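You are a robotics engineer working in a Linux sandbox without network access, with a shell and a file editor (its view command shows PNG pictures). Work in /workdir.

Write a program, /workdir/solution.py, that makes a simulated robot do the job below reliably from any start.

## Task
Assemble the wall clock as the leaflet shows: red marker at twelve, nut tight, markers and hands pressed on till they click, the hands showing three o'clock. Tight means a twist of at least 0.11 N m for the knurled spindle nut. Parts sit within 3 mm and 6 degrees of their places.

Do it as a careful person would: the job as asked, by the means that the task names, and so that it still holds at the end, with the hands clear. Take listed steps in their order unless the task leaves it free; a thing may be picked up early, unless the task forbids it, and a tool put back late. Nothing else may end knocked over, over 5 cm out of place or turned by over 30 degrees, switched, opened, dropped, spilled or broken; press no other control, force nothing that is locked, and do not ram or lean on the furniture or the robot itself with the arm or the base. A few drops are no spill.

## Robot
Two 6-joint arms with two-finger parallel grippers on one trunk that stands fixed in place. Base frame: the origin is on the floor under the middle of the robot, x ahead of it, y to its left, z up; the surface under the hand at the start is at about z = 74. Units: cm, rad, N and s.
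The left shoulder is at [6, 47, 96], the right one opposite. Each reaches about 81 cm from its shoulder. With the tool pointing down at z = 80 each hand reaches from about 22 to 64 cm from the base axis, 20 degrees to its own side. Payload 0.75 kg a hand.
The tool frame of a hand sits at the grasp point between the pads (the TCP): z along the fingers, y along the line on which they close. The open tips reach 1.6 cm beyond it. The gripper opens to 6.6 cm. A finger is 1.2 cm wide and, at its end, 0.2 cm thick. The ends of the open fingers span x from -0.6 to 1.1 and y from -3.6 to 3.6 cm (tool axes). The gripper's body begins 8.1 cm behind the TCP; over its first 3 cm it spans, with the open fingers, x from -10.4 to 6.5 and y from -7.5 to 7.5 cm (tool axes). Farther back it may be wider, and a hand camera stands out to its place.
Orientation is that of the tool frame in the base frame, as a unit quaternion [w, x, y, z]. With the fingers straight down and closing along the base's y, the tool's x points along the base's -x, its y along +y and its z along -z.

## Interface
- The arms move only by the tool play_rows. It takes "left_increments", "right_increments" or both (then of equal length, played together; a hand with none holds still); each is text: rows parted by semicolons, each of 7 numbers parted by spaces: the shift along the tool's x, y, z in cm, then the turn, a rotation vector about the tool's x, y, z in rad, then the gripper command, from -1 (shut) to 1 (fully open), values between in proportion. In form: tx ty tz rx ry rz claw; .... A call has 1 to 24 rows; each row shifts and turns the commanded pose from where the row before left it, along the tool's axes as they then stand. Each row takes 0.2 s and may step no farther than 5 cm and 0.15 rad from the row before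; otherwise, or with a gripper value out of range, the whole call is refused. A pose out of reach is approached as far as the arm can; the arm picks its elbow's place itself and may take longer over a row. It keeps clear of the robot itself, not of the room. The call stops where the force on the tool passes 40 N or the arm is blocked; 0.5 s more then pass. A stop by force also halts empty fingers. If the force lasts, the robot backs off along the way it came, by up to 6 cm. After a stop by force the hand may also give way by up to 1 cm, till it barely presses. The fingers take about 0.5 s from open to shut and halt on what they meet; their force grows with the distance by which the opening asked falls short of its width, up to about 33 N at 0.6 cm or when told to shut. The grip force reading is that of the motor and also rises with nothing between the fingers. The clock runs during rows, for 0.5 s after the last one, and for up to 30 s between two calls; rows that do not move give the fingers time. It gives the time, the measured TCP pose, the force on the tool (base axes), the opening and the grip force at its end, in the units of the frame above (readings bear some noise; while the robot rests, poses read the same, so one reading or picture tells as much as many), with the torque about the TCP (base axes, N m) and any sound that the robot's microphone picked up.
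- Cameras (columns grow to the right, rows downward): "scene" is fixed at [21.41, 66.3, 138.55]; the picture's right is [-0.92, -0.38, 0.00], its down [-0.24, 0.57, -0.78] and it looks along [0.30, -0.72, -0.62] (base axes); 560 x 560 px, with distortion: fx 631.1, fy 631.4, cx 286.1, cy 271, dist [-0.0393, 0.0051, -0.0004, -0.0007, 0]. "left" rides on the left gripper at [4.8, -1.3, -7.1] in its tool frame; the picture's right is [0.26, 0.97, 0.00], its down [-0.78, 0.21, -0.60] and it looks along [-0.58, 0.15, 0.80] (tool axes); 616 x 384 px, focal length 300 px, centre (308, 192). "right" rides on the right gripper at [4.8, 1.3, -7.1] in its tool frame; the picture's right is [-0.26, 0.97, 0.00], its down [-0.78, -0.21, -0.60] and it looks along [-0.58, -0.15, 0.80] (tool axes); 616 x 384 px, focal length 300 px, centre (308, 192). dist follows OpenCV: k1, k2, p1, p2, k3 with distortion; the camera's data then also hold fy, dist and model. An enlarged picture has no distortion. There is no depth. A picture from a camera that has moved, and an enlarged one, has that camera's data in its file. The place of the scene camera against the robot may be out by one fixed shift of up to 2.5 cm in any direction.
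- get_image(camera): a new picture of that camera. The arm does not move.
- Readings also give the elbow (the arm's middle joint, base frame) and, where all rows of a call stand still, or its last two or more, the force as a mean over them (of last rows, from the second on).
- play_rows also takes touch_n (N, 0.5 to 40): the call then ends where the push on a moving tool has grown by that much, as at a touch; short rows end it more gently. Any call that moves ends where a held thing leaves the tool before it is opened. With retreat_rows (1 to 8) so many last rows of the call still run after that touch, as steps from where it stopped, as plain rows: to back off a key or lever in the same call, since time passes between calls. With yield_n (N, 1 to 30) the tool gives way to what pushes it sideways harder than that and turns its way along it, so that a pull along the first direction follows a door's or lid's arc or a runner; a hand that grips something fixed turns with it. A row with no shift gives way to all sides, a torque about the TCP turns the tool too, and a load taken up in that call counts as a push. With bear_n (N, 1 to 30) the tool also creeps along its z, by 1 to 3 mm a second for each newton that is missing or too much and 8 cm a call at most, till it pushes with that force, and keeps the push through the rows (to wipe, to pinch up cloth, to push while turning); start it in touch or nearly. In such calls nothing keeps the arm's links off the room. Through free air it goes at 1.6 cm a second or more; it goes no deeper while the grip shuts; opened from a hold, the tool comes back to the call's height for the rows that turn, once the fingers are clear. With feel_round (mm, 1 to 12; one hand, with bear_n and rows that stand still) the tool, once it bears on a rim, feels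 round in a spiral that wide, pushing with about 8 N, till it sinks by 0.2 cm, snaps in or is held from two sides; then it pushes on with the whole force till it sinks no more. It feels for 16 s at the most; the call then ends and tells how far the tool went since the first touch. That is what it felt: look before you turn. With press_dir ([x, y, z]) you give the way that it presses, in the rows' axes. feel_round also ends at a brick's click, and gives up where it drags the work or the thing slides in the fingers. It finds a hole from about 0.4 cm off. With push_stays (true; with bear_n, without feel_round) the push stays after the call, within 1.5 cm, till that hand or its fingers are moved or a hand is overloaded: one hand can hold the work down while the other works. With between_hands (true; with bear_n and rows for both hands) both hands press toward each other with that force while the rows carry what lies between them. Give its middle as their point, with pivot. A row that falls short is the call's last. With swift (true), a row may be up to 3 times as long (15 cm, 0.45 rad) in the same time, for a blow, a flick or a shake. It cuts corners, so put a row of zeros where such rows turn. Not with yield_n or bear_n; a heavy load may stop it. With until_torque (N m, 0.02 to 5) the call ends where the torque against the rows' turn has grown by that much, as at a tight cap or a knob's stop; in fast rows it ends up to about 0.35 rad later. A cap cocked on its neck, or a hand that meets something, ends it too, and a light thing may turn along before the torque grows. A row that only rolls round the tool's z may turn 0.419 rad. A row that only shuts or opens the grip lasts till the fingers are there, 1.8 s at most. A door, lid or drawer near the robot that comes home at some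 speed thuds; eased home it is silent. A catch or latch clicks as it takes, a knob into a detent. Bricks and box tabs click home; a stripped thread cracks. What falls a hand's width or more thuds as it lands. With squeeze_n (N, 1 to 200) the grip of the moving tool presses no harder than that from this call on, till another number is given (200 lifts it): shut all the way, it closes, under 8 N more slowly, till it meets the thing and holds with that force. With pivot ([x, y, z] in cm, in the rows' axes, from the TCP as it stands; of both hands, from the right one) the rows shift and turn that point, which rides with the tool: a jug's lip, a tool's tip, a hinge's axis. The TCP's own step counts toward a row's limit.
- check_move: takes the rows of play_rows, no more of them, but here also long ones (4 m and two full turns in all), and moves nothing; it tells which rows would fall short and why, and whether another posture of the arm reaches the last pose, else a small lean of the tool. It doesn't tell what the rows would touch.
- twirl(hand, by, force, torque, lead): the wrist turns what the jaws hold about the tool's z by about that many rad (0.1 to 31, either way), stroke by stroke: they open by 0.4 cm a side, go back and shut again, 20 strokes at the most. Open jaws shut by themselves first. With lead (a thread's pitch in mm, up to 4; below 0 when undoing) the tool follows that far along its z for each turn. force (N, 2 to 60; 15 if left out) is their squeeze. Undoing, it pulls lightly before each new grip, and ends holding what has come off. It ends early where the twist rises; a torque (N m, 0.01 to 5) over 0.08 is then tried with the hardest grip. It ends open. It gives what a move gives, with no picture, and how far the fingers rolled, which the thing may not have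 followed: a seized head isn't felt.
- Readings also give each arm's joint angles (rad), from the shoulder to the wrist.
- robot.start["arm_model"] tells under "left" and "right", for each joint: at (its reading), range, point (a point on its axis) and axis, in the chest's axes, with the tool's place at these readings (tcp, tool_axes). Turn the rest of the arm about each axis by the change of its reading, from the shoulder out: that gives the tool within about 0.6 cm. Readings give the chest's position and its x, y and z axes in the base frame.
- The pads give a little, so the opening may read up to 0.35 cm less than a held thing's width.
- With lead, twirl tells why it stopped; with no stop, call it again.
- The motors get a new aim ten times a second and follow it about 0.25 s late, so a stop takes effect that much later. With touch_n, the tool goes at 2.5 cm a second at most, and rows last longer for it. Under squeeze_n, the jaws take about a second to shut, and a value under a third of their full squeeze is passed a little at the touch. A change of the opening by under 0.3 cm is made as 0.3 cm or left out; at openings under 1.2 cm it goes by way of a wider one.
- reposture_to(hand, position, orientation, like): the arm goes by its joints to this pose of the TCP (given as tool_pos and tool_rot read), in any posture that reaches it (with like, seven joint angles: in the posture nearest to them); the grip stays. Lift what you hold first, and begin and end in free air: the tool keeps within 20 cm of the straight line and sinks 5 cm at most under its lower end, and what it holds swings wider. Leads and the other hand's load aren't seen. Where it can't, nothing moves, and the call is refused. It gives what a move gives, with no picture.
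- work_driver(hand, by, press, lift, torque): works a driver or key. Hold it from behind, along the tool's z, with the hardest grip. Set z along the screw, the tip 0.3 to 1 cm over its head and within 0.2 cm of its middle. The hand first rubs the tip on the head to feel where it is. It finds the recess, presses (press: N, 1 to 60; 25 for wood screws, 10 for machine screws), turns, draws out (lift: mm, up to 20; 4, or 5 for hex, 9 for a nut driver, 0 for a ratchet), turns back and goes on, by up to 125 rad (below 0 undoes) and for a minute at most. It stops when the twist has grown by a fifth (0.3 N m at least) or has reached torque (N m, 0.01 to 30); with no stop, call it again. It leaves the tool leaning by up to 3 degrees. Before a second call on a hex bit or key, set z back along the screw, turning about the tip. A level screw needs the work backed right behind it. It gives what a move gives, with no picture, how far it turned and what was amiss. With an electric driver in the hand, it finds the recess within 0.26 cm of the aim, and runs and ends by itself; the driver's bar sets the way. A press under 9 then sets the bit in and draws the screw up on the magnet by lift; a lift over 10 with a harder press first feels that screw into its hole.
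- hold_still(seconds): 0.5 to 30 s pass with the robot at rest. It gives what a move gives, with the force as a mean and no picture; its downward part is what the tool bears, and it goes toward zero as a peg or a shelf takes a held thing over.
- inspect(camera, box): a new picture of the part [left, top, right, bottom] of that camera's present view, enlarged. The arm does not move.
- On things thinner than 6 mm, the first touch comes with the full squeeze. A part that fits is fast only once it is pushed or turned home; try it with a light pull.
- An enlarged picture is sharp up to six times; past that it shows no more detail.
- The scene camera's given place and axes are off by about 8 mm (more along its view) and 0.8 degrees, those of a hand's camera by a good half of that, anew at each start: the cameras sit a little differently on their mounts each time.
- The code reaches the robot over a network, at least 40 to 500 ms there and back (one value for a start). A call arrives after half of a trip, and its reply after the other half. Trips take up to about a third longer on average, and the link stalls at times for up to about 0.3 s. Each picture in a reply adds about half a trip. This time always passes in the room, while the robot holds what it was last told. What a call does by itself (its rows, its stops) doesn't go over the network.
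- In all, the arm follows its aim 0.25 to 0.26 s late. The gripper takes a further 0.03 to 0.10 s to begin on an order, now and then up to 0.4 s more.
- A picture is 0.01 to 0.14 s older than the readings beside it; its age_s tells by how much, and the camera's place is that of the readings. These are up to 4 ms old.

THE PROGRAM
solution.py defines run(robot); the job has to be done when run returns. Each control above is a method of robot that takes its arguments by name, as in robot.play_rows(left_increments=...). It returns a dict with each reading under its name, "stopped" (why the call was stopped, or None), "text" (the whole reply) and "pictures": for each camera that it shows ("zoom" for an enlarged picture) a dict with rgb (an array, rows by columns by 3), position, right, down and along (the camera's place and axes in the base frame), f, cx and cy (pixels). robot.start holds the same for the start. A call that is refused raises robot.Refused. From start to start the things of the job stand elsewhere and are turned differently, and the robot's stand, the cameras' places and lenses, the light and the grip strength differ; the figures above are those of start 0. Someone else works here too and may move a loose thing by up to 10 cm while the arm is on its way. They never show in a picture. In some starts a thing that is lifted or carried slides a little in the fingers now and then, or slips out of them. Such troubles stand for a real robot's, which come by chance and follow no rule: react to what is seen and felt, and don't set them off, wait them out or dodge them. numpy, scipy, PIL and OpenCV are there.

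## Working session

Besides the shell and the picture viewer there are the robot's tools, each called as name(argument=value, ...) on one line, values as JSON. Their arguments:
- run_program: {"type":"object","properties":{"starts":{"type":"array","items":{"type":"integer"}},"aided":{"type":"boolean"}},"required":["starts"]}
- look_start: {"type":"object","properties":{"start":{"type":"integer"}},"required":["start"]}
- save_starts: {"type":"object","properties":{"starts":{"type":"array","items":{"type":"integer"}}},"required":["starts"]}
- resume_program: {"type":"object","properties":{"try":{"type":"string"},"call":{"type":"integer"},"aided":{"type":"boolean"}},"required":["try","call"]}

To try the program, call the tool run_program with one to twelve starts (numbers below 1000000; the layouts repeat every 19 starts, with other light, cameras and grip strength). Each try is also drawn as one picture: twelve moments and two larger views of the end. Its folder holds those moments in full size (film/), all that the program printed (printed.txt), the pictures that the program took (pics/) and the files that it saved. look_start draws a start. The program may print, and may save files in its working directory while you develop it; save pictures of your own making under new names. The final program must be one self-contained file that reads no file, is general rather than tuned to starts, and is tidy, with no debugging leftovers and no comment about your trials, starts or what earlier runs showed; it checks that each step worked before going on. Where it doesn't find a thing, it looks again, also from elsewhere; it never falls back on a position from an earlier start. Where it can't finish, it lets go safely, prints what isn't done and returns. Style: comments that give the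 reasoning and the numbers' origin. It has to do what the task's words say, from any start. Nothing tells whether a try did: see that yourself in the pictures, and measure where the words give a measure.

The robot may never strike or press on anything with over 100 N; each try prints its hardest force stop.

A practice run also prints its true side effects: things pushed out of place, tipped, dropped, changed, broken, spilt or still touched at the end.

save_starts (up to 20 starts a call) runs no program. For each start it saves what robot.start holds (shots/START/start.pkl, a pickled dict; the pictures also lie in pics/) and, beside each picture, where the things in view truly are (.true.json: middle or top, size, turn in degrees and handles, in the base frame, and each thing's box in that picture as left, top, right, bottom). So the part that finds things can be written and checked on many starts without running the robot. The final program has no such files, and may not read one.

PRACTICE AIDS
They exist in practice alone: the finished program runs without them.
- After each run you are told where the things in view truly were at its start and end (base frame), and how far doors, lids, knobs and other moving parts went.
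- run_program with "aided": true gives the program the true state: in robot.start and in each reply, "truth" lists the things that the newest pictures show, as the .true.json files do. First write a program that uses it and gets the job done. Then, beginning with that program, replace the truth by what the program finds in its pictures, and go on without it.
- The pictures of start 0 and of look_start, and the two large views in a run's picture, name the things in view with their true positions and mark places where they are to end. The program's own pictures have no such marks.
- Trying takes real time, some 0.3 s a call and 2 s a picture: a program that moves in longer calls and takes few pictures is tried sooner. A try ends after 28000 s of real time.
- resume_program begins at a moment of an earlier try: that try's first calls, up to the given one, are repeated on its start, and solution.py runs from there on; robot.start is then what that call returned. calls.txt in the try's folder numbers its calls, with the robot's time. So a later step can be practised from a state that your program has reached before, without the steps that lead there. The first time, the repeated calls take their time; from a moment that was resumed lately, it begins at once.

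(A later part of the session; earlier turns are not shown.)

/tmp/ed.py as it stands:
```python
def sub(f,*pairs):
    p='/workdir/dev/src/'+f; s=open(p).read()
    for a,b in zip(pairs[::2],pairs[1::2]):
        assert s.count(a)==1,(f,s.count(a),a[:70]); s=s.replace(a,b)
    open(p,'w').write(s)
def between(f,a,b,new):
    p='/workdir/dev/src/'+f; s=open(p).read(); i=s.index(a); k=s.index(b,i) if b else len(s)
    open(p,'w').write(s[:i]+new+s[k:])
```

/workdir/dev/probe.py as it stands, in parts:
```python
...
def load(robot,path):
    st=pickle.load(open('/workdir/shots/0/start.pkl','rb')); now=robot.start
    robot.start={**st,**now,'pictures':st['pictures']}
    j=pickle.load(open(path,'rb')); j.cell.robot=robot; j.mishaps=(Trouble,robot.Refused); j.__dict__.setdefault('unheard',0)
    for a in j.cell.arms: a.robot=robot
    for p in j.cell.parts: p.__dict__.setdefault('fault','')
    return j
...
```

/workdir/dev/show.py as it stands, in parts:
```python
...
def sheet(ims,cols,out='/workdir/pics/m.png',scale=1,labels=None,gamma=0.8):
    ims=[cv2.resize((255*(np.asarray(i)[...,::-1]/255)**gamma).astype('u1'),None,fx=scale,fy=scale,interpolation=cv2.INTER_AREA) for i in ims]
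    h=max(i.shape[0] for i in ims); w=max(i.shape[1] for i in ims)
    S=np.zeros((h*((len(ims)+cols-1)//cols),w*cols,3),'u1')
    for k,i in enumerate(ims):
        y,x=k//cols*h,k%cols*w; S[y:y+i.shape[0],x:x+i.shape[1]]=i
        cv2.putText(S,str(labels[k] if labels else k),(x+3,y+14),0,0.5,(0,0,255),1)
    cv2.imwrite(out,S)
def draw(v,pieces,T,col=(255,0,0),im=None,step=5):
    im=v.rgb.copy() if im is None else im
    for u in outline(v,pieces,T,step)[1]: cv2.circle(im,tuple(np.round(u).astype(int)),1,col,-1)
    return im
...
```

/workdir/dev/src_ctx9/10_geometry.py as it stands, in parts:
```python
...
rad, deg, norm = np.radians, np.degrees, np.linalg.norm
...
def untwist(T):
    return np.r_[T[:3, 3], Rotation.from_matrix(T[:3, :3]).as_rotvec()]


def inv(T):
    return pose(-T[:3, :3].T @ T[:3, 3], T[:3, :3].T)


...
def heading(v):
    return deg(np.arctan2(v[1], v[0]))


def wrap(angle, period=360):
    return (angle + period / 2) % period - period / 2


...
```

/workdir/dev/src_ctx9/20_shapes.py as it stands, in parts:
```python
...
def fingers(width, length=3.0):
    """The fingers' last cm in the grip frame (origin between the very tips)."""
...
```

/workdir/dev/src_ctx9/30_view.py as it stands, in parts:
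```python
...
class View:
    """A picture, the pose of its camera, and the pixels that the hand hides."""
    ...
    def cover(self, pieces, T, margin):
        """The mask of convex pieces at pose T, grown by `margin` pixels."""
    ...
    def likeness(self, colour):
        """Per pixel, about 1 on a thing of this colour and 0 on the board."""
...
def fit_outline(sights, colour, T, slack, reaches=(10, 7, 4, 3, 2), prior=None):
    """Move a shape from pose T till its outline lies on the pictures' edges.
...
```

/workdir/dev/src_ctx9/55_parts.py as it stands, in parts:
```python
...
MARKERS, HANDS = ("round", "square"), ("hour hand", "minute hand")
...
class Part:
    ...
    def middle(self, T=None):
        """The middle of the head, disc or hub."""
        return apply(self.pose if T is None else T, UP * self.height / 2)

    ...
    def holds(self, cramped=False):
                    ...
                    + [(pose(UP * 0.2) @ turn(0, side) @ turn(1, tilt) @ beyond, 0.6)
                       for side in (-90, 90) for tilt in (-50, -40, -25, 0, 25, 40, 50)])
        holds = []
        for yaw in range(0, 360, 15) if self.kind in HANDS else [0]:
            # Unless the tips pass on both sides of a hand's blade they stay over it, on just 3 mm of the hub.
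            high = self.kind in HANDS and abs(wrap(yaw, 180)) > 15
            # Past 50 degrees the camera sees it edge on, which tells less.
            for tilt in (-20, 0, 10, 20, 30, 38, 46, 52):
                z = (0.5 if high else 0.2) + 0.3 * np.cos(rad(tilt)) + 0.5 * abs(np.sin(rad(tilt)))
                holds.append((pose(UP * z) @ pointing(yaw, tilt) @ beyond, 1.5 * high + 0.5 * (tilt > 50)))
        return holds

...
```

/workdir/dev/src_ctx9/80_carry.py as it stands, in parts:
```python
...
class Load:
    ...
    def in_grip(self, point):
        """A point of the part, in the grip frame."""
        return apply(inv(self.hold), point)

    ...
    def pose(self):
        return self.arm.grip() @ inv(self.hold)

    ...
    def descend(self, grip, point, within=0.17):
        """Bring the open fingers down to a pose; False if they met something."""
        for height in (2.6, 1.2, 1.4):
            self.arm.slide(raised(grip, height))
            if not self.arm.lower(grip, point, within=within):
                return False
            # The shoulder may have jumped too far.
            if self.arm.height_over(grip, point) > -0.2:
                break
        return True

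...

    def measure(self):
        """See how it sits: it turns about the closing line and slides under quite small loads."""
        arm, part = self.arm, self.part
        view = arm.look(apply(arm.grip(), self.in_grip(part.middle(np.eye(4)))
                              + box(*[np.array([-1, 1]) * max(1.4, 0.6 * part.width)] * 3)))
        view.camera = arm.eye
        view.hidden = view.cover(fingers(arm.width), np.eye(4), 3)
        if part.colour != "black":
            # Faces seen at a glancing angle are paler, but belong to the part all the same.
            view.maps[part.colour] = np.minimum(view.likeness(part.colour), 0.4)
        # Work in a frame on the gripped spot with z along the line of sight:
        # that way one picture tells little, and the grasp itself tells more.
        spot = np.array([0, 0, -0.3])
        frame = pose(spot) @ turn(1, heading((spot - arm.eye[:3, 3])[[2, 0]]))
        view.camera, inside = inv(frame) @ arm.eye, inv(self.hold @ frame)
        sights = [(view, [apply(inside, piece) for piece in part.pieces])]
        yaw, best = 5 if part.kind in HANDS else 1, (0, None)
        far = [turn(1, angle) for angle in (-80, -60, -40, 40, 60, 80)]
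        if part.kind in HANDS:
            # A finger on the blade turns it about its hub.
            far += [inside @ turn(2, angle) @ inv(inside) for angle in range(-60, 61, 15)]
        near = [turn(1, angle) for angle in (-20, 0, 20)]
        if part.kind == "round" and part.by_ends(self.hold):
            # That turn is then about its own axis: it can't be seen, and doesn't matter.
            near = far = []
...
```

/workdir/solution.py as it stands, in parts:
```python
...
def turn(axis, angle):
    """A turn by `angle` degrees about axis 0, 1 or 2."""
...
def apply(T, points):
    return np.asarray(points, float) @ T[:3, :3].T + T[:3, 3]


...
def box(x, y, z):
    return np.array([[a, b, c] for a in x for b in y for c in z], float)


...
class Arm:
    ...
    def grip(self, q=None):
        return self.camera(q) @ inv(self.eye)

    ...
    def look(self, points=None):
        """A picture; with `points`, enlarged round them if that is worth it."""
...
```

```bash
cd /workdir; cat > /tmp/hy2.py <<'EOF'
import sys; sys.path.insert(0,'/workdir/dev')
from show import *
for d in sorted(glob.glob('/workdir/runs/04[1-5]_*/')):
    if not os.path.exists(d+'pics.pkl'): continue
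    L=open(d+'log.txt').read().split('\n'); P=pickle.load(open(d+'pics.pkl','rb'))
    for i,l in enumerate(L):
        if ' move ' in l and ' hand ' in l and 'stopover' not in l:
            seg=[]
            for m in L[i+1:]:
                if ' move ' in m or 'FIT' in m: break
                seg.append(m)
            g=[m for m in seg if 'gauge' in m]; ih=[m for m in seg if 'inhand' in m]
            if not g or not ih or len([m for m in seg if ' enter' in m])>1: continue
            final=float(re.findall(r'\[(.*?)\]',g[0])[0].split()[1])
            hp=[x for x in P if x[1]=='hand' and int(ih[0].split()[0])<=x[0]<=int(ih[-1].split()[0])]
            T=hp[0][4]; D=rad(np.array([float(x) for x in re.findall(r'\[(.*?)\]',ih[0])[1].split()]))
            # D = inv(hold)@h, in the grip frame
            r=deg(T[:3,:3].T@D)
            hov=hp[-2][4] if len(hp)>1 else T
            r2=deg(untwist(inv(T)@hov)[3:])
            print(d[14:-1],l.split()[4][0],'yaw %4d'%wrap(heading(inv(T)[:2,1])-90),'first change (roll,pitch,yaw)',r.round(1),'later',r2.round(1),'final %5.1f'%final)
EOF
python3 /tmp/hy2.py
```

```text
041_start10 h yaw   75 first change (roll,pitch,yaw) [ 2.3 -0.6 -0.2] later [0. 0. 0.] final   0.3
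041_start11 h yaw   92 first change (roll,pitch,yaw) [ 2.6 -2.4 -2.4] later [0. 0. 0.] final   3.1
041_start11 m yaw   14 first change (roll,pitch,yaw) [ 0.3 -0.1  0.4] later [0. 0. 0.] final   0.3
041_start2 h yaw   91 first change (roll,pitch,yaw) [ 2.8 -0.6 -1.2] later [0. 0. 0.] final   1.5
041_start5 h yaw   74 first change (roll,pitch,yaw) [0.8 0.8 0.5] later [0. 0. 0.] final  -1.0
041_start5 m yaw   14 first change (roll,pitch,yaw) [0.  2.9 0.2] later [0. 0. 0.] final   0.3
041_start8 h yaw   15 first change (roll,pitch,yaw) [-0.6 -3.4 -0.2] later [0. 0. 0.] final   0.6
041_start8 m yaw   15 first change (roll,pitch,yaw) [-2.3 -0.9 -0. ] later [0. 0. 0.] final  -0.2
043_start12 h yaw   98 first change (roll,pitch,yaw) [ 3.4 -4.2 -8.7] later [0.3 0.8 0.7] final   1.0
043_start16 h yaw    0 first change (roll,pitch,yaw) [ 0.7 -3.1  0.9] later [0. 0. 0.] final   0.2
043_start17 h yaw   74 first change (roll,pitch,yaw) [ 2.8 -0.1 -0.3] later [0. 0. 0.] final   0.7
043_start17 m yaw -165 first change (roll,pitch,yaw) [-1.9 -2.5 -0.2] later [0. 0. 0.] final  -0.3
043_start18 h yaw   91 first change (roll,pitch,yaw) [ 1.4 -2.6 -2. ] later [0. 0. 0.] final   2.0
043_start18 m yaw   14 first change (roll,pitch,yaw) [ 3.7  2.3 -0.3] later [0. 0. 0.] final  -0.1
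043_start4 h yaw    0 first change (roll,pitch,yaw) [ 2.  -1.7  0.3] later [0. 0. 0.] final  -0.1
043_start4 m yaw  152 first change (roll,pitch,yaw) [ 1.4 -0.6 -2.4] later [0. 0. 0.] final   0.7
043_start6 m yaw   15 first change (roll,pitch,yaw) [ 1.1 -0.  -0.3] later [0. 0. 0.] final  -0.7
044_start1 h yaw   92 first change (roll,pitch,yaw) [ 2.8 -3.7 -2.4] later [2.5 3.8 3.1] final   0.2
044_start1 m yaw -163 first change (roll,pitch,yaw) [-2.6 -0.7 -1.1] later [0. 0. 0.] final   0.1
044_start14 h yaw  106 first change (roll,pitch,yaw) [ 1.9 -1.9 -1.3] later [0. 0. 0.] final   1.2
044_start14 m yaw -164 first change (roll,pitch,yaw) [ 0.3 -1.5 -0.8] later [0. 0. 0.] final   0.1
044_start15 h yaw -164 first change (roll,pitch,yaw) [-3.6 -0.8 -0.1] later [0. 0. 0.] final   0.4
044_start15 m yaw  122 first change (roll,pitch,yaw) [ 3.1 -0.9 -2.2] later [0. 0. 0.] final   1.9
044_start3 h yaw   92 first change (roll,pitch,yaw) [ 1.6 -1.5 -2.4] later [0. 0. 0.] final   3.2
044_start3 m yaw   75 first change (roll,pitch,yaw) [ 1.2 -0.1 -0.3] later [0. 0. 0.] final  -0.0
044_start7 h yaw   41 first change (roll,pitch,yaw) [1.  2.2 2.6] later [0. 0. 0.] final  -3.2
044_start7 m yaw -166 first change (roll,pitch,yaw) [-0.  -2.   1.1] later [0. 0. 0.] final  -0.1
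044_start9 m yaw   14 first change (roll,pitch,yaw) [-0.7  3.2  0.8] later [0. 0. 0.] final  -0.9
045_start21 m yaw   14 first change (roll,pitch,yaw) [5.1 2.3 0.2] later [0. 0. 0.] final  -0.2
045_start24 h yaw   92 first change (roll,pitch,yaw) [ 1.2 -3.  -2.4] later [0. 0. 0.] final   2.6
045_start24 m yaw   14 first change (roll,pitch,yaw) [0.6 2.4 0.2] later [0. 0. 0.] final   0.1
045_start26 h yaw   44 first change (roll,pitch,yaw) [ 2.9 -4.3  0.8] later [-0.7  0.5  0.5] final  -0.8
045_start26 m yaw -166 first change (roll,pitch,yaw) [-1.3 -2.4  1.1] later [0. 0. 0.] final   0.1
045_start28 h yaw  104 first change (roll,pitch,yaw) [0.6 0.3 0.6] later [0. 0. 0.] final   0.7
045_start28 m yaw   15 first change (roll,pitch,yaw) [-1.9  0.4 -0.5] later [0. 0. 0.] final  -0.4
```

```bash
cd /workdir; cat > /tmp/hy3.py <<'EOF'
import sys; sys.path.insert(0,'/workdir/dev')
from show import *
from PIL import Image
ims=[];lab=[]
for d in sorted(glob.glob('/workdir/runs/04[1-5]_*/')):
    if not os.path.exists(d+'pics.pkl'): continue
    L=open(d+'log.txt').read().split('\n'); P=pickle.load(open(d+'pics.pkl','rb'))
    for i,l in enumerate(L):
        if ' move ' in l and ' hand ' in l and 'stopover' not in l:
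            seg=[]
            for m in L[i+1:]:
                if ' move ' in m or 'FIT' in m: break
                seg.append(m)
            g=[m for m in seg if 'gauge' in m]; ih=[m for m in seg if 'inhand' in m]
            if not g or not ih or len([m for m in seg if ' enter' in m])>1: continue
            final=float(re.findall(r'\[(.*?)\]',g[0])[0].split()[1])
            hp=[x for x in P if x[1]=='hand' and int(ih[0].split()[0])<=x[0]<=int(ih[-1].split()[0])]
            n,_,v,pieces,T=hp[-2]; side='right' if 'right' in l else 'left'; colour=l.split()[3]
            fs=sorted(glob.glob(d+'pics/*.png'),key=lambda f:int(os.path.basename(f).split('_')[0]))
            k=[k for k,f in enumerate(fs) if 'zoom' in f and k>len(fs)-40 and (lambda a:a.shape==v.rgb.shape and (a==v.rgb).all())(np.array(Image.open(f).convert('RGB')))]
            if not k: continue
            f=fs[k[0]-1]; pic=json.load(open(f[:-3]+'json')); pic['rgb']=np.array(Image.open(f).convert('RGB'))
            w=View(pic,v.camera,v.white); w.hidden=w.cover(fingers(1.26,6.7),np.eye(4),2)
            for x in (v,w):
                if colour!='black': x.maps[colour]=np.minimum(x.likeness(colour),0.4)
            out=[]
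            for sights in ([(v,pieces)],[(w,pieces)],[(v,pieces),(w,pieces)]):
                F=fit_outline(sights,colour,T,[.2,.05,.2,10,10,10],(4,3,2,2,2,2))
                out.append(deg(untwist(inv(T)@F)[3:]).round(1))
            print(d[14:-1],l.split()[4][0],'yaw %4d'%wrap(heading(inv(T)[:2,1])-90),*out,'final %5.1f'%final)
            if abs(final)>1.8: ims.append(cv2.resize(draw(w,pieces,T,step=6)[100:330,80:540],None,fx=1.5,fy=1.5)); lab.append(d[14:-1])
sheet(ims[:6],2,labels=lab)
EOF
python3 /tmp/hy3.py
```

```text
041_start10 h yaw   75 [ 0.4 -0.  -0. ] [-3.2  1.4  1.2] [-0.2 -0.1 -0.1] final   0.3
041_start11 h yaw   92 [1.2 1.1 0.9] [-0.7  2.1  1.9] [2.2 2.1 1.8] final   3.1
041_start11 m yaw   14 [-2.9  1.2 -0.1] [ 1.3  0.7 -0.1] [-0.4  1.2 -0.1] final   0.3
041_start2 h yaw   91 [0. 0. 0.] [-1.   0.9  0.9] [0.7 0.6 0.5] final   1.5
041_start5 h yaw   74 [ 1.5 -0.2 -0.2] [-3.7 -0.   0.4] [-1.6  0.1  0.1] final  -1.0
041_start5 m yaw   14 [-0.9 -0.8  0. ] [ 0.6 -2.5 -0. ] [-0.2 -0.2  0.1] final   0.3
041_start8 h yaw   15 [-0.5  0.7  0.1] [-1.3  1.7  0.3] [-1.1  0.8  0.2] final   0.6
041_start8 m yaw   15 [1.2 2.8 0.2] [0.2 0.7 0. ] [1.  0.6 0.1] final  -0.2
043_start12 h yaw   97 [0.1 0.1 0.1] [-2.7 -0.6 -0.5] [0.3 0.3 0.2] final   1.0
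043_start16 h yaw    0 [ 0.1 -0.6  0.1] [-0.8  0.2 -0. ] [-0.   0.4 -0.1] final   0.2
043_start17 h yaw   74 [0.3 0.1 0.1] [-3.2 -0.6 -0.4] [ 0.1 -0.1 -0.1] final   0.7
043_start17 m yaw -165 [1.6 0.5 0. ] [ 2.   1.  -0.1] [1.7 0.7 0. ] final  -0.3
043_start18 h yaw   91 [0.4 0.2 0.2] [-2.4  2.7  2.3] [2.2 2.2 1.8] final   2.0
043_start18 m yaw   14 [-1.6  0.3  0. ] [ 1.5 -1.1 -0. ] [-0.9  0.2 -0. ] final  -0.1
043_start4 h yaw    0 [-1.5  0.8 -0.1] [-2.9  1.5 -0.1] [-1.9  0.8 -0.1] final  -0.1
043_start4 m yaw  152 [-0.7  0.   0. ] [-0.8 -0.3 -0.4] [-0.4 -0.3 -0.4] final   0.7
043_start6 m yaw   15 [ 0.9 -0.   0. ] [-0.5  0.4 -0.1] [-0.4  0.  -0.1] final  -0.7
044_start1 h yaw   88 [-0.4  0.1  0. ] [-3.4  0.7  0.5] [-0.6  0.1  0.1] final   0.2
044_start1 m yaw -163 [ 3.1 -0.3  0.2] [ 0.7 -0.6  0.1] [ 3.  -0.4  0.1] final   0.1
044_start14 h yaw  106 [-0.2 -0.5 -0.5] [-1.7  1.9  1.8] [1.  1.5 1.4] final   1.2
044_start14 m yaw -164 [-0. -0. -0.] [-0.5  0.6  0.2] [-0.2  0.1  0.2] final   0.1
044_start15 h yaw -164 [ 3.2  0.2 -0. ] [ 2.8 -1.3 -0.1] [-1.7 -0.1 -0. ] final   0.4
044_start15 m yaw  122 [0.3 0.1 0.1] [-0.3  0.6  0.5] [0.6 0.7 0.6] final   1.9
044_start3 h yaw   92 [0.7 0.6 0.8] [-1.3  1.4  1.8] [1.3 1.3 1.6] final   3.2
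044_start3 m yaw   75 [0.7 0.  0. ] [1.3 4.8 4.1] [3.3 1.  0.8] final  -0.0
044_start7 h yaw   41 [-0.6  0.3  0.4] [-2.4 -0.5 -0.3] [-0.9  0.3  0.4] final  -3.2
044_start7 m yaw -166 [-0.2 -0.   0. ] [-0.6  0.4 -0.1] [-0.1  0.  -0. ] final  -0.1
044_start9 m yaw   14 [ 0.  -0.1 -0.1] [ 0.1 -0.3 -0.1] [ 0.2 -0.6 -0.3] final  -0.9
045_start21 m yaw   14 [-2.1  0.4  0. ] [ 1.4 -0.8  0.1] [-3.5 -0.1  0. ] final  -0.2
045_start24 h yaw   92 [-0.3 -0.3 -0.3] [-1.5  2.7  2.3] [2.5 1.9 1.5] final   2.6
045_start24 m yaw   14 [-0.4  0.1  0. ] [ 2.8 -0.5  0. ] [-0.2 -0.1 -0. ] final   0.1
045_start26 h yaw   43 [-0.2  0.2  0.1] [-2.7  0.2  0.7] [-2.8  0.9  1.2] final  -0.8
045_start26 m yaw -166 [ 1.5 -0.1  0.1] [1.8 0.8 0.2] [ 1.7 -0.1  0.1] final   0.1
045_start28 h yaw  104 [-0.3 -0.7 -1.6] [-0.5  0.8  2.1] [0.4 0.4 0.9] final   0.7
045_start28 m yaw   15 [ 1.3 -0.  -0. ] [1.8 0.2 0.1] [ 1.7  0.  -0. ] final  -0.4
```

View /workdir/pics/m.png

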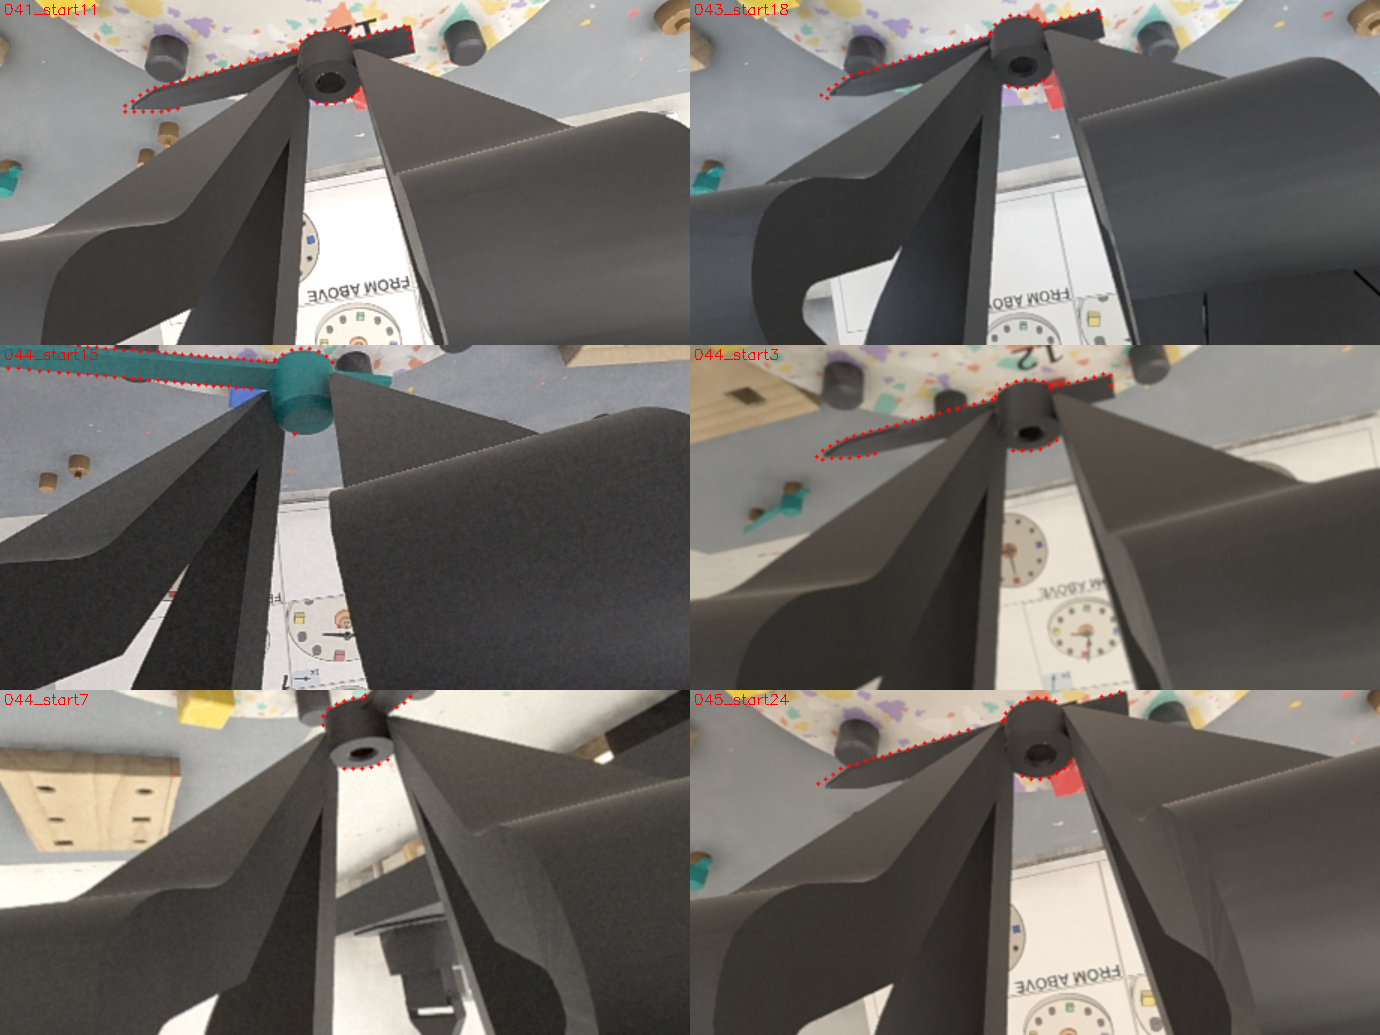

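```bash
cd /workdir/dev; cat > /tmp/e.py <<'EOF'
import sys; sys.path.insert(0,'/workdir/dev')
from ed import *
between('80_carry.py','    def measure(self):','        yaw, best = 5 if',
'''    def close_up(self, points, margin, frame):
        """A picture round some points of the part, with its camera given in `frame` (in the grip frame)."""
        arm, colour = self.arm, self.part.colour
        around = np.vstack([self.in_grip(points) + corner for corner in box(*[[-margin, margin]] * 3)])
        view = arm.look(apply(arm.grip(), around))
        view.camera = inv(frame) @ arm.eye
        view.hidden = view.cover(fingers(arm.width), inv(frame), 3)
        if colour != "black":
            # Faces seen at a glancing angle are paler, but belong to the part all the same.
            view.maps[colour] = np.minimum(view.likeness(colour), 0.4)
        return view

    def measure(self):
        """See how it sits: it turns about the closing line and slides under quite small loads."""
        arm, part = self.arm, self.part
        # Work in a frame on the gripped spot with z along the line of sight:
        # that way one picture tells little, and the grasp itself tells more.
        spot = np.array([0, 0, -0.3])
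        frame = pose(spot) @ turn(1, heading((spot - arm.eye[:3, 3])[[2, 0]]))
        inside = inv(self.hold @ frame)
        pieces = [apply(inside, piece) for piece in part.pieces]
        sights = [(self.close_up(part.middle(np.eye(4)), max(1.4, 0.6 * part.width), frame), pieces)]
''')
sub('80_carry.py','''            return False
        # Once the outline fits''','''            return False
        if part.kind in HANDS:
            # It tips by up to 5 degrees between the pads, which only the blade's far end tells from a turn.
            sights.append((self.close_up(np.vstack(part.pieces[1:]), 0.4, frame), pieces))
        # Once the outline fits''')
sub('55_parts.py','(0.5 if high else 0.2)','(0.43 if high else 0.2)')
EOF
python3 /tmp/e.py; ./build.sh; cp wrapper.py ../solution.py
```

```text
(no output)
```

run_program(starts=[57,60,64,68,73,61,75], aided=true)

```text
start 57: the program ran to its end; ended at 1444 s after 1116 calls; force stops 0; side effects: none; picture: runs/048_start57/film.png
truly, at the start (base frame, cm): terrazzo clock dial middle [49.3, -5.9, 78.0], turned -91.0 degrees; centre rosette middle [61.9, 10.0, 76.3], turned -91.0 degrees; round hour marker middle [41.8, 10.1, 75.7], turned -31.0 degrees; round hour marker middle [46.0, 31.8, 75.7], turned 119.0 degrees; yellow square hour marker middle [51.6, 23.0, 76.6], turned -91.0 degrees; round hour marker middle [50.4, 8.4, 75.7], turned 13.0 degrees; round hour marker middle [51.5, 17.8, 76.6], turned -91.0 degrees; green square hour marker middle [51.1, -24.4, 76.6], turned -91.0 degrees; round hour marker middle [41.1, -21.5, 75.7], turned -43.0 degrees; round hour marker middle [40.0, -28.5, 75.7], turned -66.0 degrees; blue square hour marker middle [37.9, 17.8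, 75.8], turned -143.0 degrees; round hour marker middle [54.4, -31.9, 75.7], turned -90.0 degrees; round hour marker middle [51.0, -34.8, 76.6], turned -91.0 degrees; red square hour marker middle [42.0, -37.3, 75.8], turned -66.0 degrees; knurled spindle nut middle [62.0, 18.5, 76.4], turned -91.0 degrees; short hour hand middle [62.5, -20.3, 76.3], turned -56.0 degrees
truly, at the end (base frame, cm): terrazzo clock dial middle [49.3, -5.9, 78.0], turned -91.0 degrees; centre rosette middle [49.3, -6.0, 77.9], turned 40.0 degrees; round hour marker middle [44.9, 2.0, 77.7], turned 101.0 degrees; round hour marker middle [41.4, -10.3, 77.7], turned 101.0 degrees; yellow square hour marker middle [49.1, -14.9, 77.7], turned -90.0 degrees; round hour marker middle [57.1, -1.5, 77.7], turned -96.0 degrees; round hour marker middle [41.5, -1.3, 77.7], turned -89.0 degrees; green square hour marker middle [40.3, -5.8, 77.7], turned -90.0 degrees; round hour marker middle [44.7, -13.6, 77.7], turned 152.0 degrees; round hour marker middle [57.0, -10.5, 77.7], turned -119.0 degrees; blue square hour marker middle [49.4, 3.1, 77.7], turned 90.0 degrees; round hour marker middle [53.9, 1.8, 77.7], turned -157.0 degrees; round hour marker middle [53.7, -13.7, 77.7], turned -142.0 degrees; red square hour marker middle [58.3, -6.0, 77.7], turned -91.0 degrees; knurled spindle nut middle [49.3, -5.9, 78.8], turned -80.0 degrees; short hour hand middle [49.2, -7.4, 79.9], turned -90.0 degrees
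1116 The clock is assembled and shows three o'clock.
calls 1116 robot s 1444.2 real 2304 cpu 114 rss 430

start 60: the program ran to its end; ended at 1420 s after 1084 calls; force stops 0; side effects: none; picture: runs/048_start60/film.png
truly, at the start (base frame, cm): terrazzo clock dial middle [50.5, -12.4, 78.0], turned -90.0 degrees; centre rosette middle [66.5, 8.6, 76.3], turned -90.0 degrees; round hour marker middle [44.7, 9.1, 75.7], turned 24.0 degrees; round hour marker middle [43.7, 23.9, 75.7], turned 71.0 degrees; yellow square hour marker middle [55.1, 25.2, 75.8], turned -115.0 degrees; round hour marker middle [56.0, 11.1, 76.6], turned -90.0 degrees; round hour marker middle [56.0, 16.3, 76.6], turned -90.0 degrees; green square hour marker middle [56.0, -25.9, 76.6], turned -90.0 degrees; round hour marker middle [42.8, -28.6, 75.7], turned 104.0 degrees; round hour marker middle [37.4, -34.7, 74.8], turned 28.0 degrees; blue square hour marker middle [41.6, 17.4, 75.8], turned 86.0 degrees; round hour marker middle [56.0, -31.1, 76.6], turned -90.0 degrees; round hour marker middle [56.0, -36.3, 76.6], turned -90.0 degrees; red square hour marker middle [50.5, -36.3, 76.6], turned -90.0 degrees; knurled spindle nut middle [66.5, 17.1, 76.4], turned -90.0 degrees; short hour hand middle [67.4, -21.6, 76.3], turned -55.0 degrees
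truly, at the end (base frame, cm): terrazzo clock dial middle [50.5, -12.4, 78.0], turned -90.0 degrees; centre rosette middle [50.5, -12.5, 77.9], turned -55.0 degrees; round hour marker middle [46.0, -20.2, 77.7], turned -80.0 degrees; round hour marker middle [58.3, -7.9, 77.7], turned -117.0 degrees; yellow square hour marker middle [50.5, -21.4, 77.7], turned -90.0 degrees; round hour marker middle [42.7, -7.9, 77.7], turned -143.0 degrees; round hour marker middle [42.7, -16.9, 77.7], turned -75.0 degrees; green square hour marker middle [41.5, -12.4, 77.7], turned -91.0 degrees; round hour marker middle [46.1, -4.6, 77.7], turned 149.0 degrees; round hour marker middle [55.1, -4.6, 77.7], turned 54.0 degrees; blue square hour marker middle [50.6, -3.4, 77.7], turned 89.0 degrees; round hour marker middle [58.3, -16.9, 77.7], turned -120.0 degrees; round hour marker middle [55.0, -20.2, 77.7], turned -60.0 degrees; red square hour marker middle [59.5, -12.4, 77.7], turned 180.0 degrees; knurled spindle nut middle [50.5, -12.4, 78.8], turned -78.0 degrees; short hour hand middle [50.5, -13.9, 79.9], turned -90.0 degrees
758 Trying again (rosette): the left arm was held back (stopped in row 5 (left hand): the held thing left the tool; the commanded pose is now the measured one)
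759 Trying again (rosette): it slipped out of the fingers
1084 The clock is assembled and shows three o'clock.
calls 1084 robot s 1420.1 real 1950 cpu 112 rss 410

start 64: the program ran to its end; ended at 1624 s after 1008 calls; force stops 0; side effects: none; picture: runs/048_start64/film.png
truly, at the start (base frame, cm): terrazzo clock dial middle [48.1, -11.4, 78.0], turned 83.0 degrees; centre rosette middle [66.8, 8.6, 76.3], turned -89.0 degrees; round hour marker middle [49.7, 6.2, 75.7], turned 41.0 degrees; round hour marker middle [44.0, 23.0, 75.7], turned -141.0 degrees; yellow square hour marker middle [56.4, 28.0, 75.8], turned 8.0 degrees; round hour marker middle [56.2, 6.5, 75.7], turned 28.0 degrees; round hour marker middle [59.9, 15.5, 75.7], turned -19.0 degrees; green square hour marker middle [56.8, -26.0, 76.6], turned -89.0 degrees; round hour marker middle [44.1, -26.4, 75.7], turned -47.0 degrees; round hour marker middle [48.0, -31.5, 75.7], turned -90.0 degrees; blue square hour marker middle [43.7, 18.1, 75.8], turned 86.0 degrees; round hour marker middle [56.9, -31.2, 76.6], turned -89.0 degrees; round hour marker middle [61.1, -36.4, 75.7], turned -17.0 degrees; red square hour marker middle [51.4, -36.5, 76.6], turned -89.0 degrees; knurled spindle nut middle [66.7, 17.1, 76.4], turned -89.0 degrees; short hour hand middle [68.1, -21.6, 76.3], turned -54.0 degrees
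truly, at the end (base frame, cm): terrazzo clock dial middle [48.0, -11.5, 78.0], turned 83.0 degrees; centre rosette middle [48.0, -11.5, 77.9], turned -40.0 degrees; round hour marker middle [44.6, -3.2, 77.7], turned 77.0 degrees; round hour marker middle [40.9, -6.0, 77.7], turned -154.0 degrees; yellow square hour marker middle [49.2, -2.5, 77.7], turned 173.0 degrees; round hour marker middle [42.6, -18.6, 77.7], turned -109.0 degrees; round hour marker middle [39.7, -14.9, 77.7], turned 166.0 degrees; green square hour marker middle [57.0, -12.6, 77.7], turned 173.0 degrees; round hour marker middle [53.5, -4.3, 77.7], turned 147.0 degrees; round hour marker middle [51.5, -19.8, 77.7], turned -168.0 degrees; blue square hour marker middle [46.9, -20.4, 77.7], turned -96.0 degrees; round hour marker middle [55.2, -16.9, 77.7], turned -104.0 degrees; round hour marker middle [56.3, -8.0, 77.7], turned -65.0 degrees; red square hour marker middle [39.1, -10.3, 77.7], turned -97.0 degrees; knurled spindle nut middle [48.0, -11.5, 78.8], turned -99.0 degrees; short hour hand middle [48.2, -9.9, 79.9], turned 83.0 degrees
674 Trying again (round): it has turned in the fingers
1008 The clock is assembled and shows three o'clock.
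calls 1008 robot s 1623.9 real 2275 cpu 132 rss 455

start 68: the program ran to its end; ended at 1608 s after 1016 calls; force stops 0; side effects: none; picture: runs/048_start68/film.png
truly, at the start (base frame, cm): terrazzo clock dial middle [49.9, -8.4, 78.0], turned -90.0 degrees; centre rosette middle [62.4, 7.6, 76.3], turned -90.0 degrees; round hour marker middle [43.5, 7.9, 75.7], turned 179.0 degrees; round hour marker middle [45.8, 24.6, 75.7], turned -43.0 degrees; yellow square hour marker middle [57.6, 20.5, 75.8], turned -179.0 degrees; round hour marker middle [53.9, 6.5, 75.7], turned -77.0 degrees; round hour marker middle [51.9, 15.3, 76.6], turned -90.0 degrees; green square hour marker middle [51.9, -26.9, 76.6], turned -90.0 degrees; round hour marker middle [46.4, -26.9, 76.6], turned -90.0 degrees; round hour marker middle [43.4, -28.7, 75.7], turned -35.0 degrees; blue square hour marker middle [38.4, 19.1, 75.8], turned 26.0 degrees; round hour marker middle [57.8, -32.4, 75.7], turned -24.0 degrees; round hour marker middle [58.4, -37.2, 75.7], turned -34.0 degrees; red square hour marker middle [46.4, -37.3, 76.6], turned -90.0 degrees; knurled spindle nut middle [62.4, 16.1, 76.4], turned -90.0 degrees; short hour hand middle [63.3, -22.6, 76.3], turned -55.0 degrees
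truly, at the end (base frame, cm): terrazzo clock dial middle [49.9, -8.4, 78.0], turned -90.0 degrees; centre rosette middle [50.0, -8.3, 77.9], turned -6.0 degrees; round hour marker middle [45.4, -16.2, 77.7], turned -145.0 degrees; round hour marker middle [45.4, -0.6, 77.7], turned 102.0 degrees; yellow square hour marker middle [49.9, -17.4, 77.7], turned -90.0 degrees; round hour marker middle [42.1, -12.9, 77.7], turned -168.0 degrees; round hour marker middle [54.4, -0.6, 77.7], turned -36.0 degrees; green square hour marker middle [40.9, -8.4, 77.7], turned -91.0 degrees; round hour marker middle [42.1, -3.9, 77.7], turned -13.0 degrees; round hour marker middle [57.7, -3.9, 77.7], turned -131.0 degrees; blue square hour marker middle [49.9, 0.6, 77.7], turned 91.0 degrees; round hour marker middle [54.4, -16.2, 77.7], turned -87.0 degrees; round hour marker middle [57.7, -12.9, 77.7], turned -160.0 degrees; red square hour marker middle [58.9, -8.4, 77.7], turned 180.0 degrees; knurled spindle nut middle [49.9, -8.4, 78.8], turned -64.0 degrees; short hour hand middle [49.9, -9.9, 79.9], turned -89.0 degrees
1016 The clock is assembled and shows three o'clock.
calls 1016 robot s 1607.6 real 2325 cpu 105 rss 429

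start 73: the program ran to its end; ended at 1687 s after 1015 calls; force stops 2, the hardest at 40 N; side effects: none; picture: runs/048_start73/film.png
truly, at the start (base frame, cm): terrazzo clock dial middle [39.4, -0.5, 77.9], turned 8.0 degrees; centre rosette middle [61.5, 15.1, 76.3], turned -90.0 degrees; round hour marker middle [44.8, 13.6, 75.7], turned -133.0 degrees; round hour marker middle [45.3, 32.0, 75.7], turned 143.0 degrees; yellow square hour marker middle [54.1, 28.6, 75.8], turned 112.0 degrees; round hour marker middle [51.0, 17.7, 76.6], turned -90.0 degrees; round hour marker middle [51.0, 22.9, 76.6], turned -90.0 degrees; green square hour marker middle [50.7, -19.3, 76.6], turned -90.0 degrees; round hour marker middle [36.2, -19.5, 75.7], turned 150.0 degrees; round hour marker middle [39.1, -25.1, 75.7], turned 80.0 degrees; blue square hour marker middle [39.9, 19.4, 75.8], turned -47.0 degrees; round hour marker middle [50.7, -24.5, 76.6], turned -90.0 degrees; round hour marker middle [53.6, -32.4, 75.7], turned -73.0 degrees; red square hour marker middle [39.6, -29.1, 75.8], turned -101.0 degrees; knurled spindle nut middle [61.5, 23.6, 76.4], turned -90.0 degrees; short hour hand middle [62.1, -15.2, 76.3], turned -55.0 degrees
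truly, at the end (base frame, cm): terrazzo clock dial middle [39.3, -0.5, 77.9], turned 8.0 degrees; centre rosette middle [39.2, -0.4, 77.8], turned 165.0 degrees; round hour marker middle [33.7, 6.6, 77.5], turned 1.0 degrees; round hour marker middle [35.9, -8.9, 77.5], turned 170.0 degrees; yellow square hour marker middle [48.2, 0.8, 77.8], turned 99.0 degrees; round hour marker middle [32.2, -6.1, 77.4], turned -105.0 degrees; round hour marker middle [42.6, 7.8, 77.7], turned -127.0 degrees; green square hour marker middle [40.6, -9.4, 77.6], turned -171.0 degrees; round hour marker middle [46.4, 5.1, 77.8], turned -151.0 degrees; round hour marker middle [30.9, 2.8, 77.4], turned -78.0 degrees; blue square hour marker middle [30.4, -1.8, 77.4], turned 99.0 degrees; round hour marker middle [47.6, -3.9, 77.8], turned -130.0 degrees; round hour marker middle [44.8, -7.6, 77.7], turned -39.0 degrees; red square hour marker middle [38.0, 8.4, 77.6], turned -172.0 degrees; knurled spindle nut middle [39.3, -0.5, 78.7], turned -104.0 degrees; short hour hand middle [40.7, -0.3, 79.8], turned 8.0 degrees
914 Trying again (hour hand): the fingers shut to 0.0 cm
1015 The clock is assembled and shows three o'clock.
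calls 1015 robot s 1687.1 real 2345 cpu 120 rss 441

start 61: the program ran to its end; ended at 1479 s after 1019 calls; force stops 1, the hardest at 40 N; side effects: none; picture: runs/048_start61/film.png
truly, at the start (base frame, cm): terrazzo clock dial middle [39.9, 1.3, 77.9], turned 100.0 degrees; centre rosette middle [62.0, 17.6, 76.3], turned -89.0 degrees; round hour marker middle [45.9, 19.9, 76.6], turned -89.0 degrees; round hour marker middle [40.1, 28.9, 75.7], turned 152.0 degrees; yellow square hour marker middle [55.1, 33.4, 75.8], turned 62.0 degrees; round hour marker middle [51.4, 19.9, 76.6], turned -89.0 degrees; round hour marker middle [56.0, 24.2, 75.7], turned -81.0 degrees; green square hour marker middle [51.9, -17.0, 76.6], turned -89.0 degrees; round hour marker middle [43.5, -14.1, 75.7], turned 11.0 degrees; round hour marker middle [38.7, -21.8, 75.7], turned -20.0 degrees; blue square hour marker middle [40.9, 24.0, 75.8], turned 46.0 degrees; round hour marker middle [52.0, -22.2, 76.6], turned -89.0 degrees; round hour marker middle [56.6, -28.2, 75.7], turned 168.0 degrees; red square hour marker middle [42.8, -24.2, 75.8], turned -171.0 degrees; knurled spindle nut middle [61.9, 26.1, 76.4], turned -89.0 degrees; short hour hand middle [63.2, -12.7, 76.3], turned -54.0 degrees
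truly, at the end (base frame, cm): terrazzo clock dial middle [39.9, 1.2, 77.9], turned 100.0 degrees; centre rosette middle [39.9, 1.1, 77.8], turned -3.0 degrees; round hour marker middle [33.0, -4.6, 77.4], turned -152.0 degrees; round hour marker middle [43.0, 9.6, 77.7], turned -165.0 degrees; yellow square hour marker middle [38.4, 10.1, 77.6], turned -170.0 degrees; round hour marker middle [46.8, 7.0, 77.8], turned -112.0 degrees; round hour marker middle [34.1, 8.1, 77.4], turned -24.0 degrees; green square hour marker middle [48.7, 2.7, 77.8], turned -81.0 degrees; round hour marker middle [45.6, -5.7, 77.7], turned -173.0 degrees; round hour marker middle [36.8, -7.2, 77.5], turned 133.0 degrees; blue square hour marker middle [41.4, -7.7, 77.6], turned -170.0 degrees; round hour marker middle [48.3, -1.9, 77.8], turned -104.0 degrees; round hour marker middle [31.4, 4.3, 77.4], turned -121.0 degrees; red square hour marker middle [31.0, -0.3, 77.4], turned -80.0 degrees; knurled spindle nut middle [39.9, 1.2, 78.7], turned -112.0 degrees; short hour hand middle [39.6, 2.7, 79.7], turned 98.0 degrees
904 Trying again (hour hand): it has turned in the fingers
1019 The clock is assembled and shows three o'clock.
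calls 1019 robot s 1479.1 real 2165 cpu 118 rss 481

start 75: the program ran to its end; ended at 1518 s after 976 calls; force stops 0; side effects: none; picture: runs/048_start75/film.png
truly, at the start (base frame, cm): terrazzo clock dial middle [49.1, -7.5, 78.0], turned -89.0 degrees; centre rosette middle [61.3, 8.7, 76.3], turned -89.0 degrees; round hour marker middle [47.3, 7.5, 75.7], turned 72.0 degrees; round hour marker middle [42.5, 28.1, 75.7], turned -88.0 degrees; yellow square hour marker middle [53.0, 29.7, 75.8], turned 89.0 degrees; round hour marker middle [50.7, 11.0, 76.6], turned -89.0 degrees; round hour marker middle [57.1, 18.2, 75.7], turned 155.0 degrees; green square hour marker middle [51.4, -26.0, 76.6], turned -89.0 degrees; round hour marker middle [37.9, -26.5, 75.7], turned 47.0 degrees; round hour marker middle [42.1, -29.3, 75.7], turned -22.0 degrees; blue square hour marker middle [41.7, 14.8, 75.8], turned -70.0 degrees; round hour marker middle [51.5, -31.2, 76.6], turned -89.0 degrees; round hour marker middle [57.5, -35.0, 75.7], turned 50.0 degrees; red square hour marker middle [41.0, -36.9, 75.8], turned -39.0 degrees; knurled spindle nut middle [61.1, 17.2, 76.4], turned -89.0 degrees; short hour hand middle [62.7, -21.5, 76.3], turned -54.0 degrees
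truly, at the end (base frame, cm): terrazzo clock dial middle [49.0, -7.5, 78.0], turned -89.0 degrees; centre rosette middle [49.1, -7.6, 77.9], turned -95.0 degrees; round hour marker middle [41.3, -12.2, 77.7], turned 57.0 degrees; round hour marker middle [44.4, 0.2, 77.7], turned 80.0 degrees; yellow square hour marker middle [49.2, -16.5, 77.7], turned -89.0 degrees; round hour marker middle [41.2, -3.2, 77.7], turned -117.0 degrees; round hour marker middle [53.4, 0.3, 77.7], turned 84.0 degrees; green square hour marker middle [40.0, -7.7, 77.7], turned -89.0 degrees; round hour marker middle [56.9, -11.9, 77.7], turned -93.0 degrees; round hour marker middle [44.7, -15.4, 77.7], turned 159.0 degrees; blue square hour marker middle [48.9, 1.5, 77.7], turned -180.0 degrees; round hour marker middle [53.7, -15.2, 77.7], turned -27.0 degrees; round hour marker middle [56.8, -2.9, 77.7], turned 39.0 degrees; red square hour marker middle [58.0, -7.4, 77.7], turned -90.0 degrees; knurled spindle nut middle [49.0, -7.5, 78.8], turned -110.0 degrees; short hour hand middle [49.1, -9.1, 79.9], turned -88.0 degrees
459 Trying again (round): it is no longer where it was
734 Trying again (nut): it is no longer where it was
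976 The clock is assembled and shows three o'clock.
calls 976 robot s 1517.5 real 2069 cpu 118 rss 319
```

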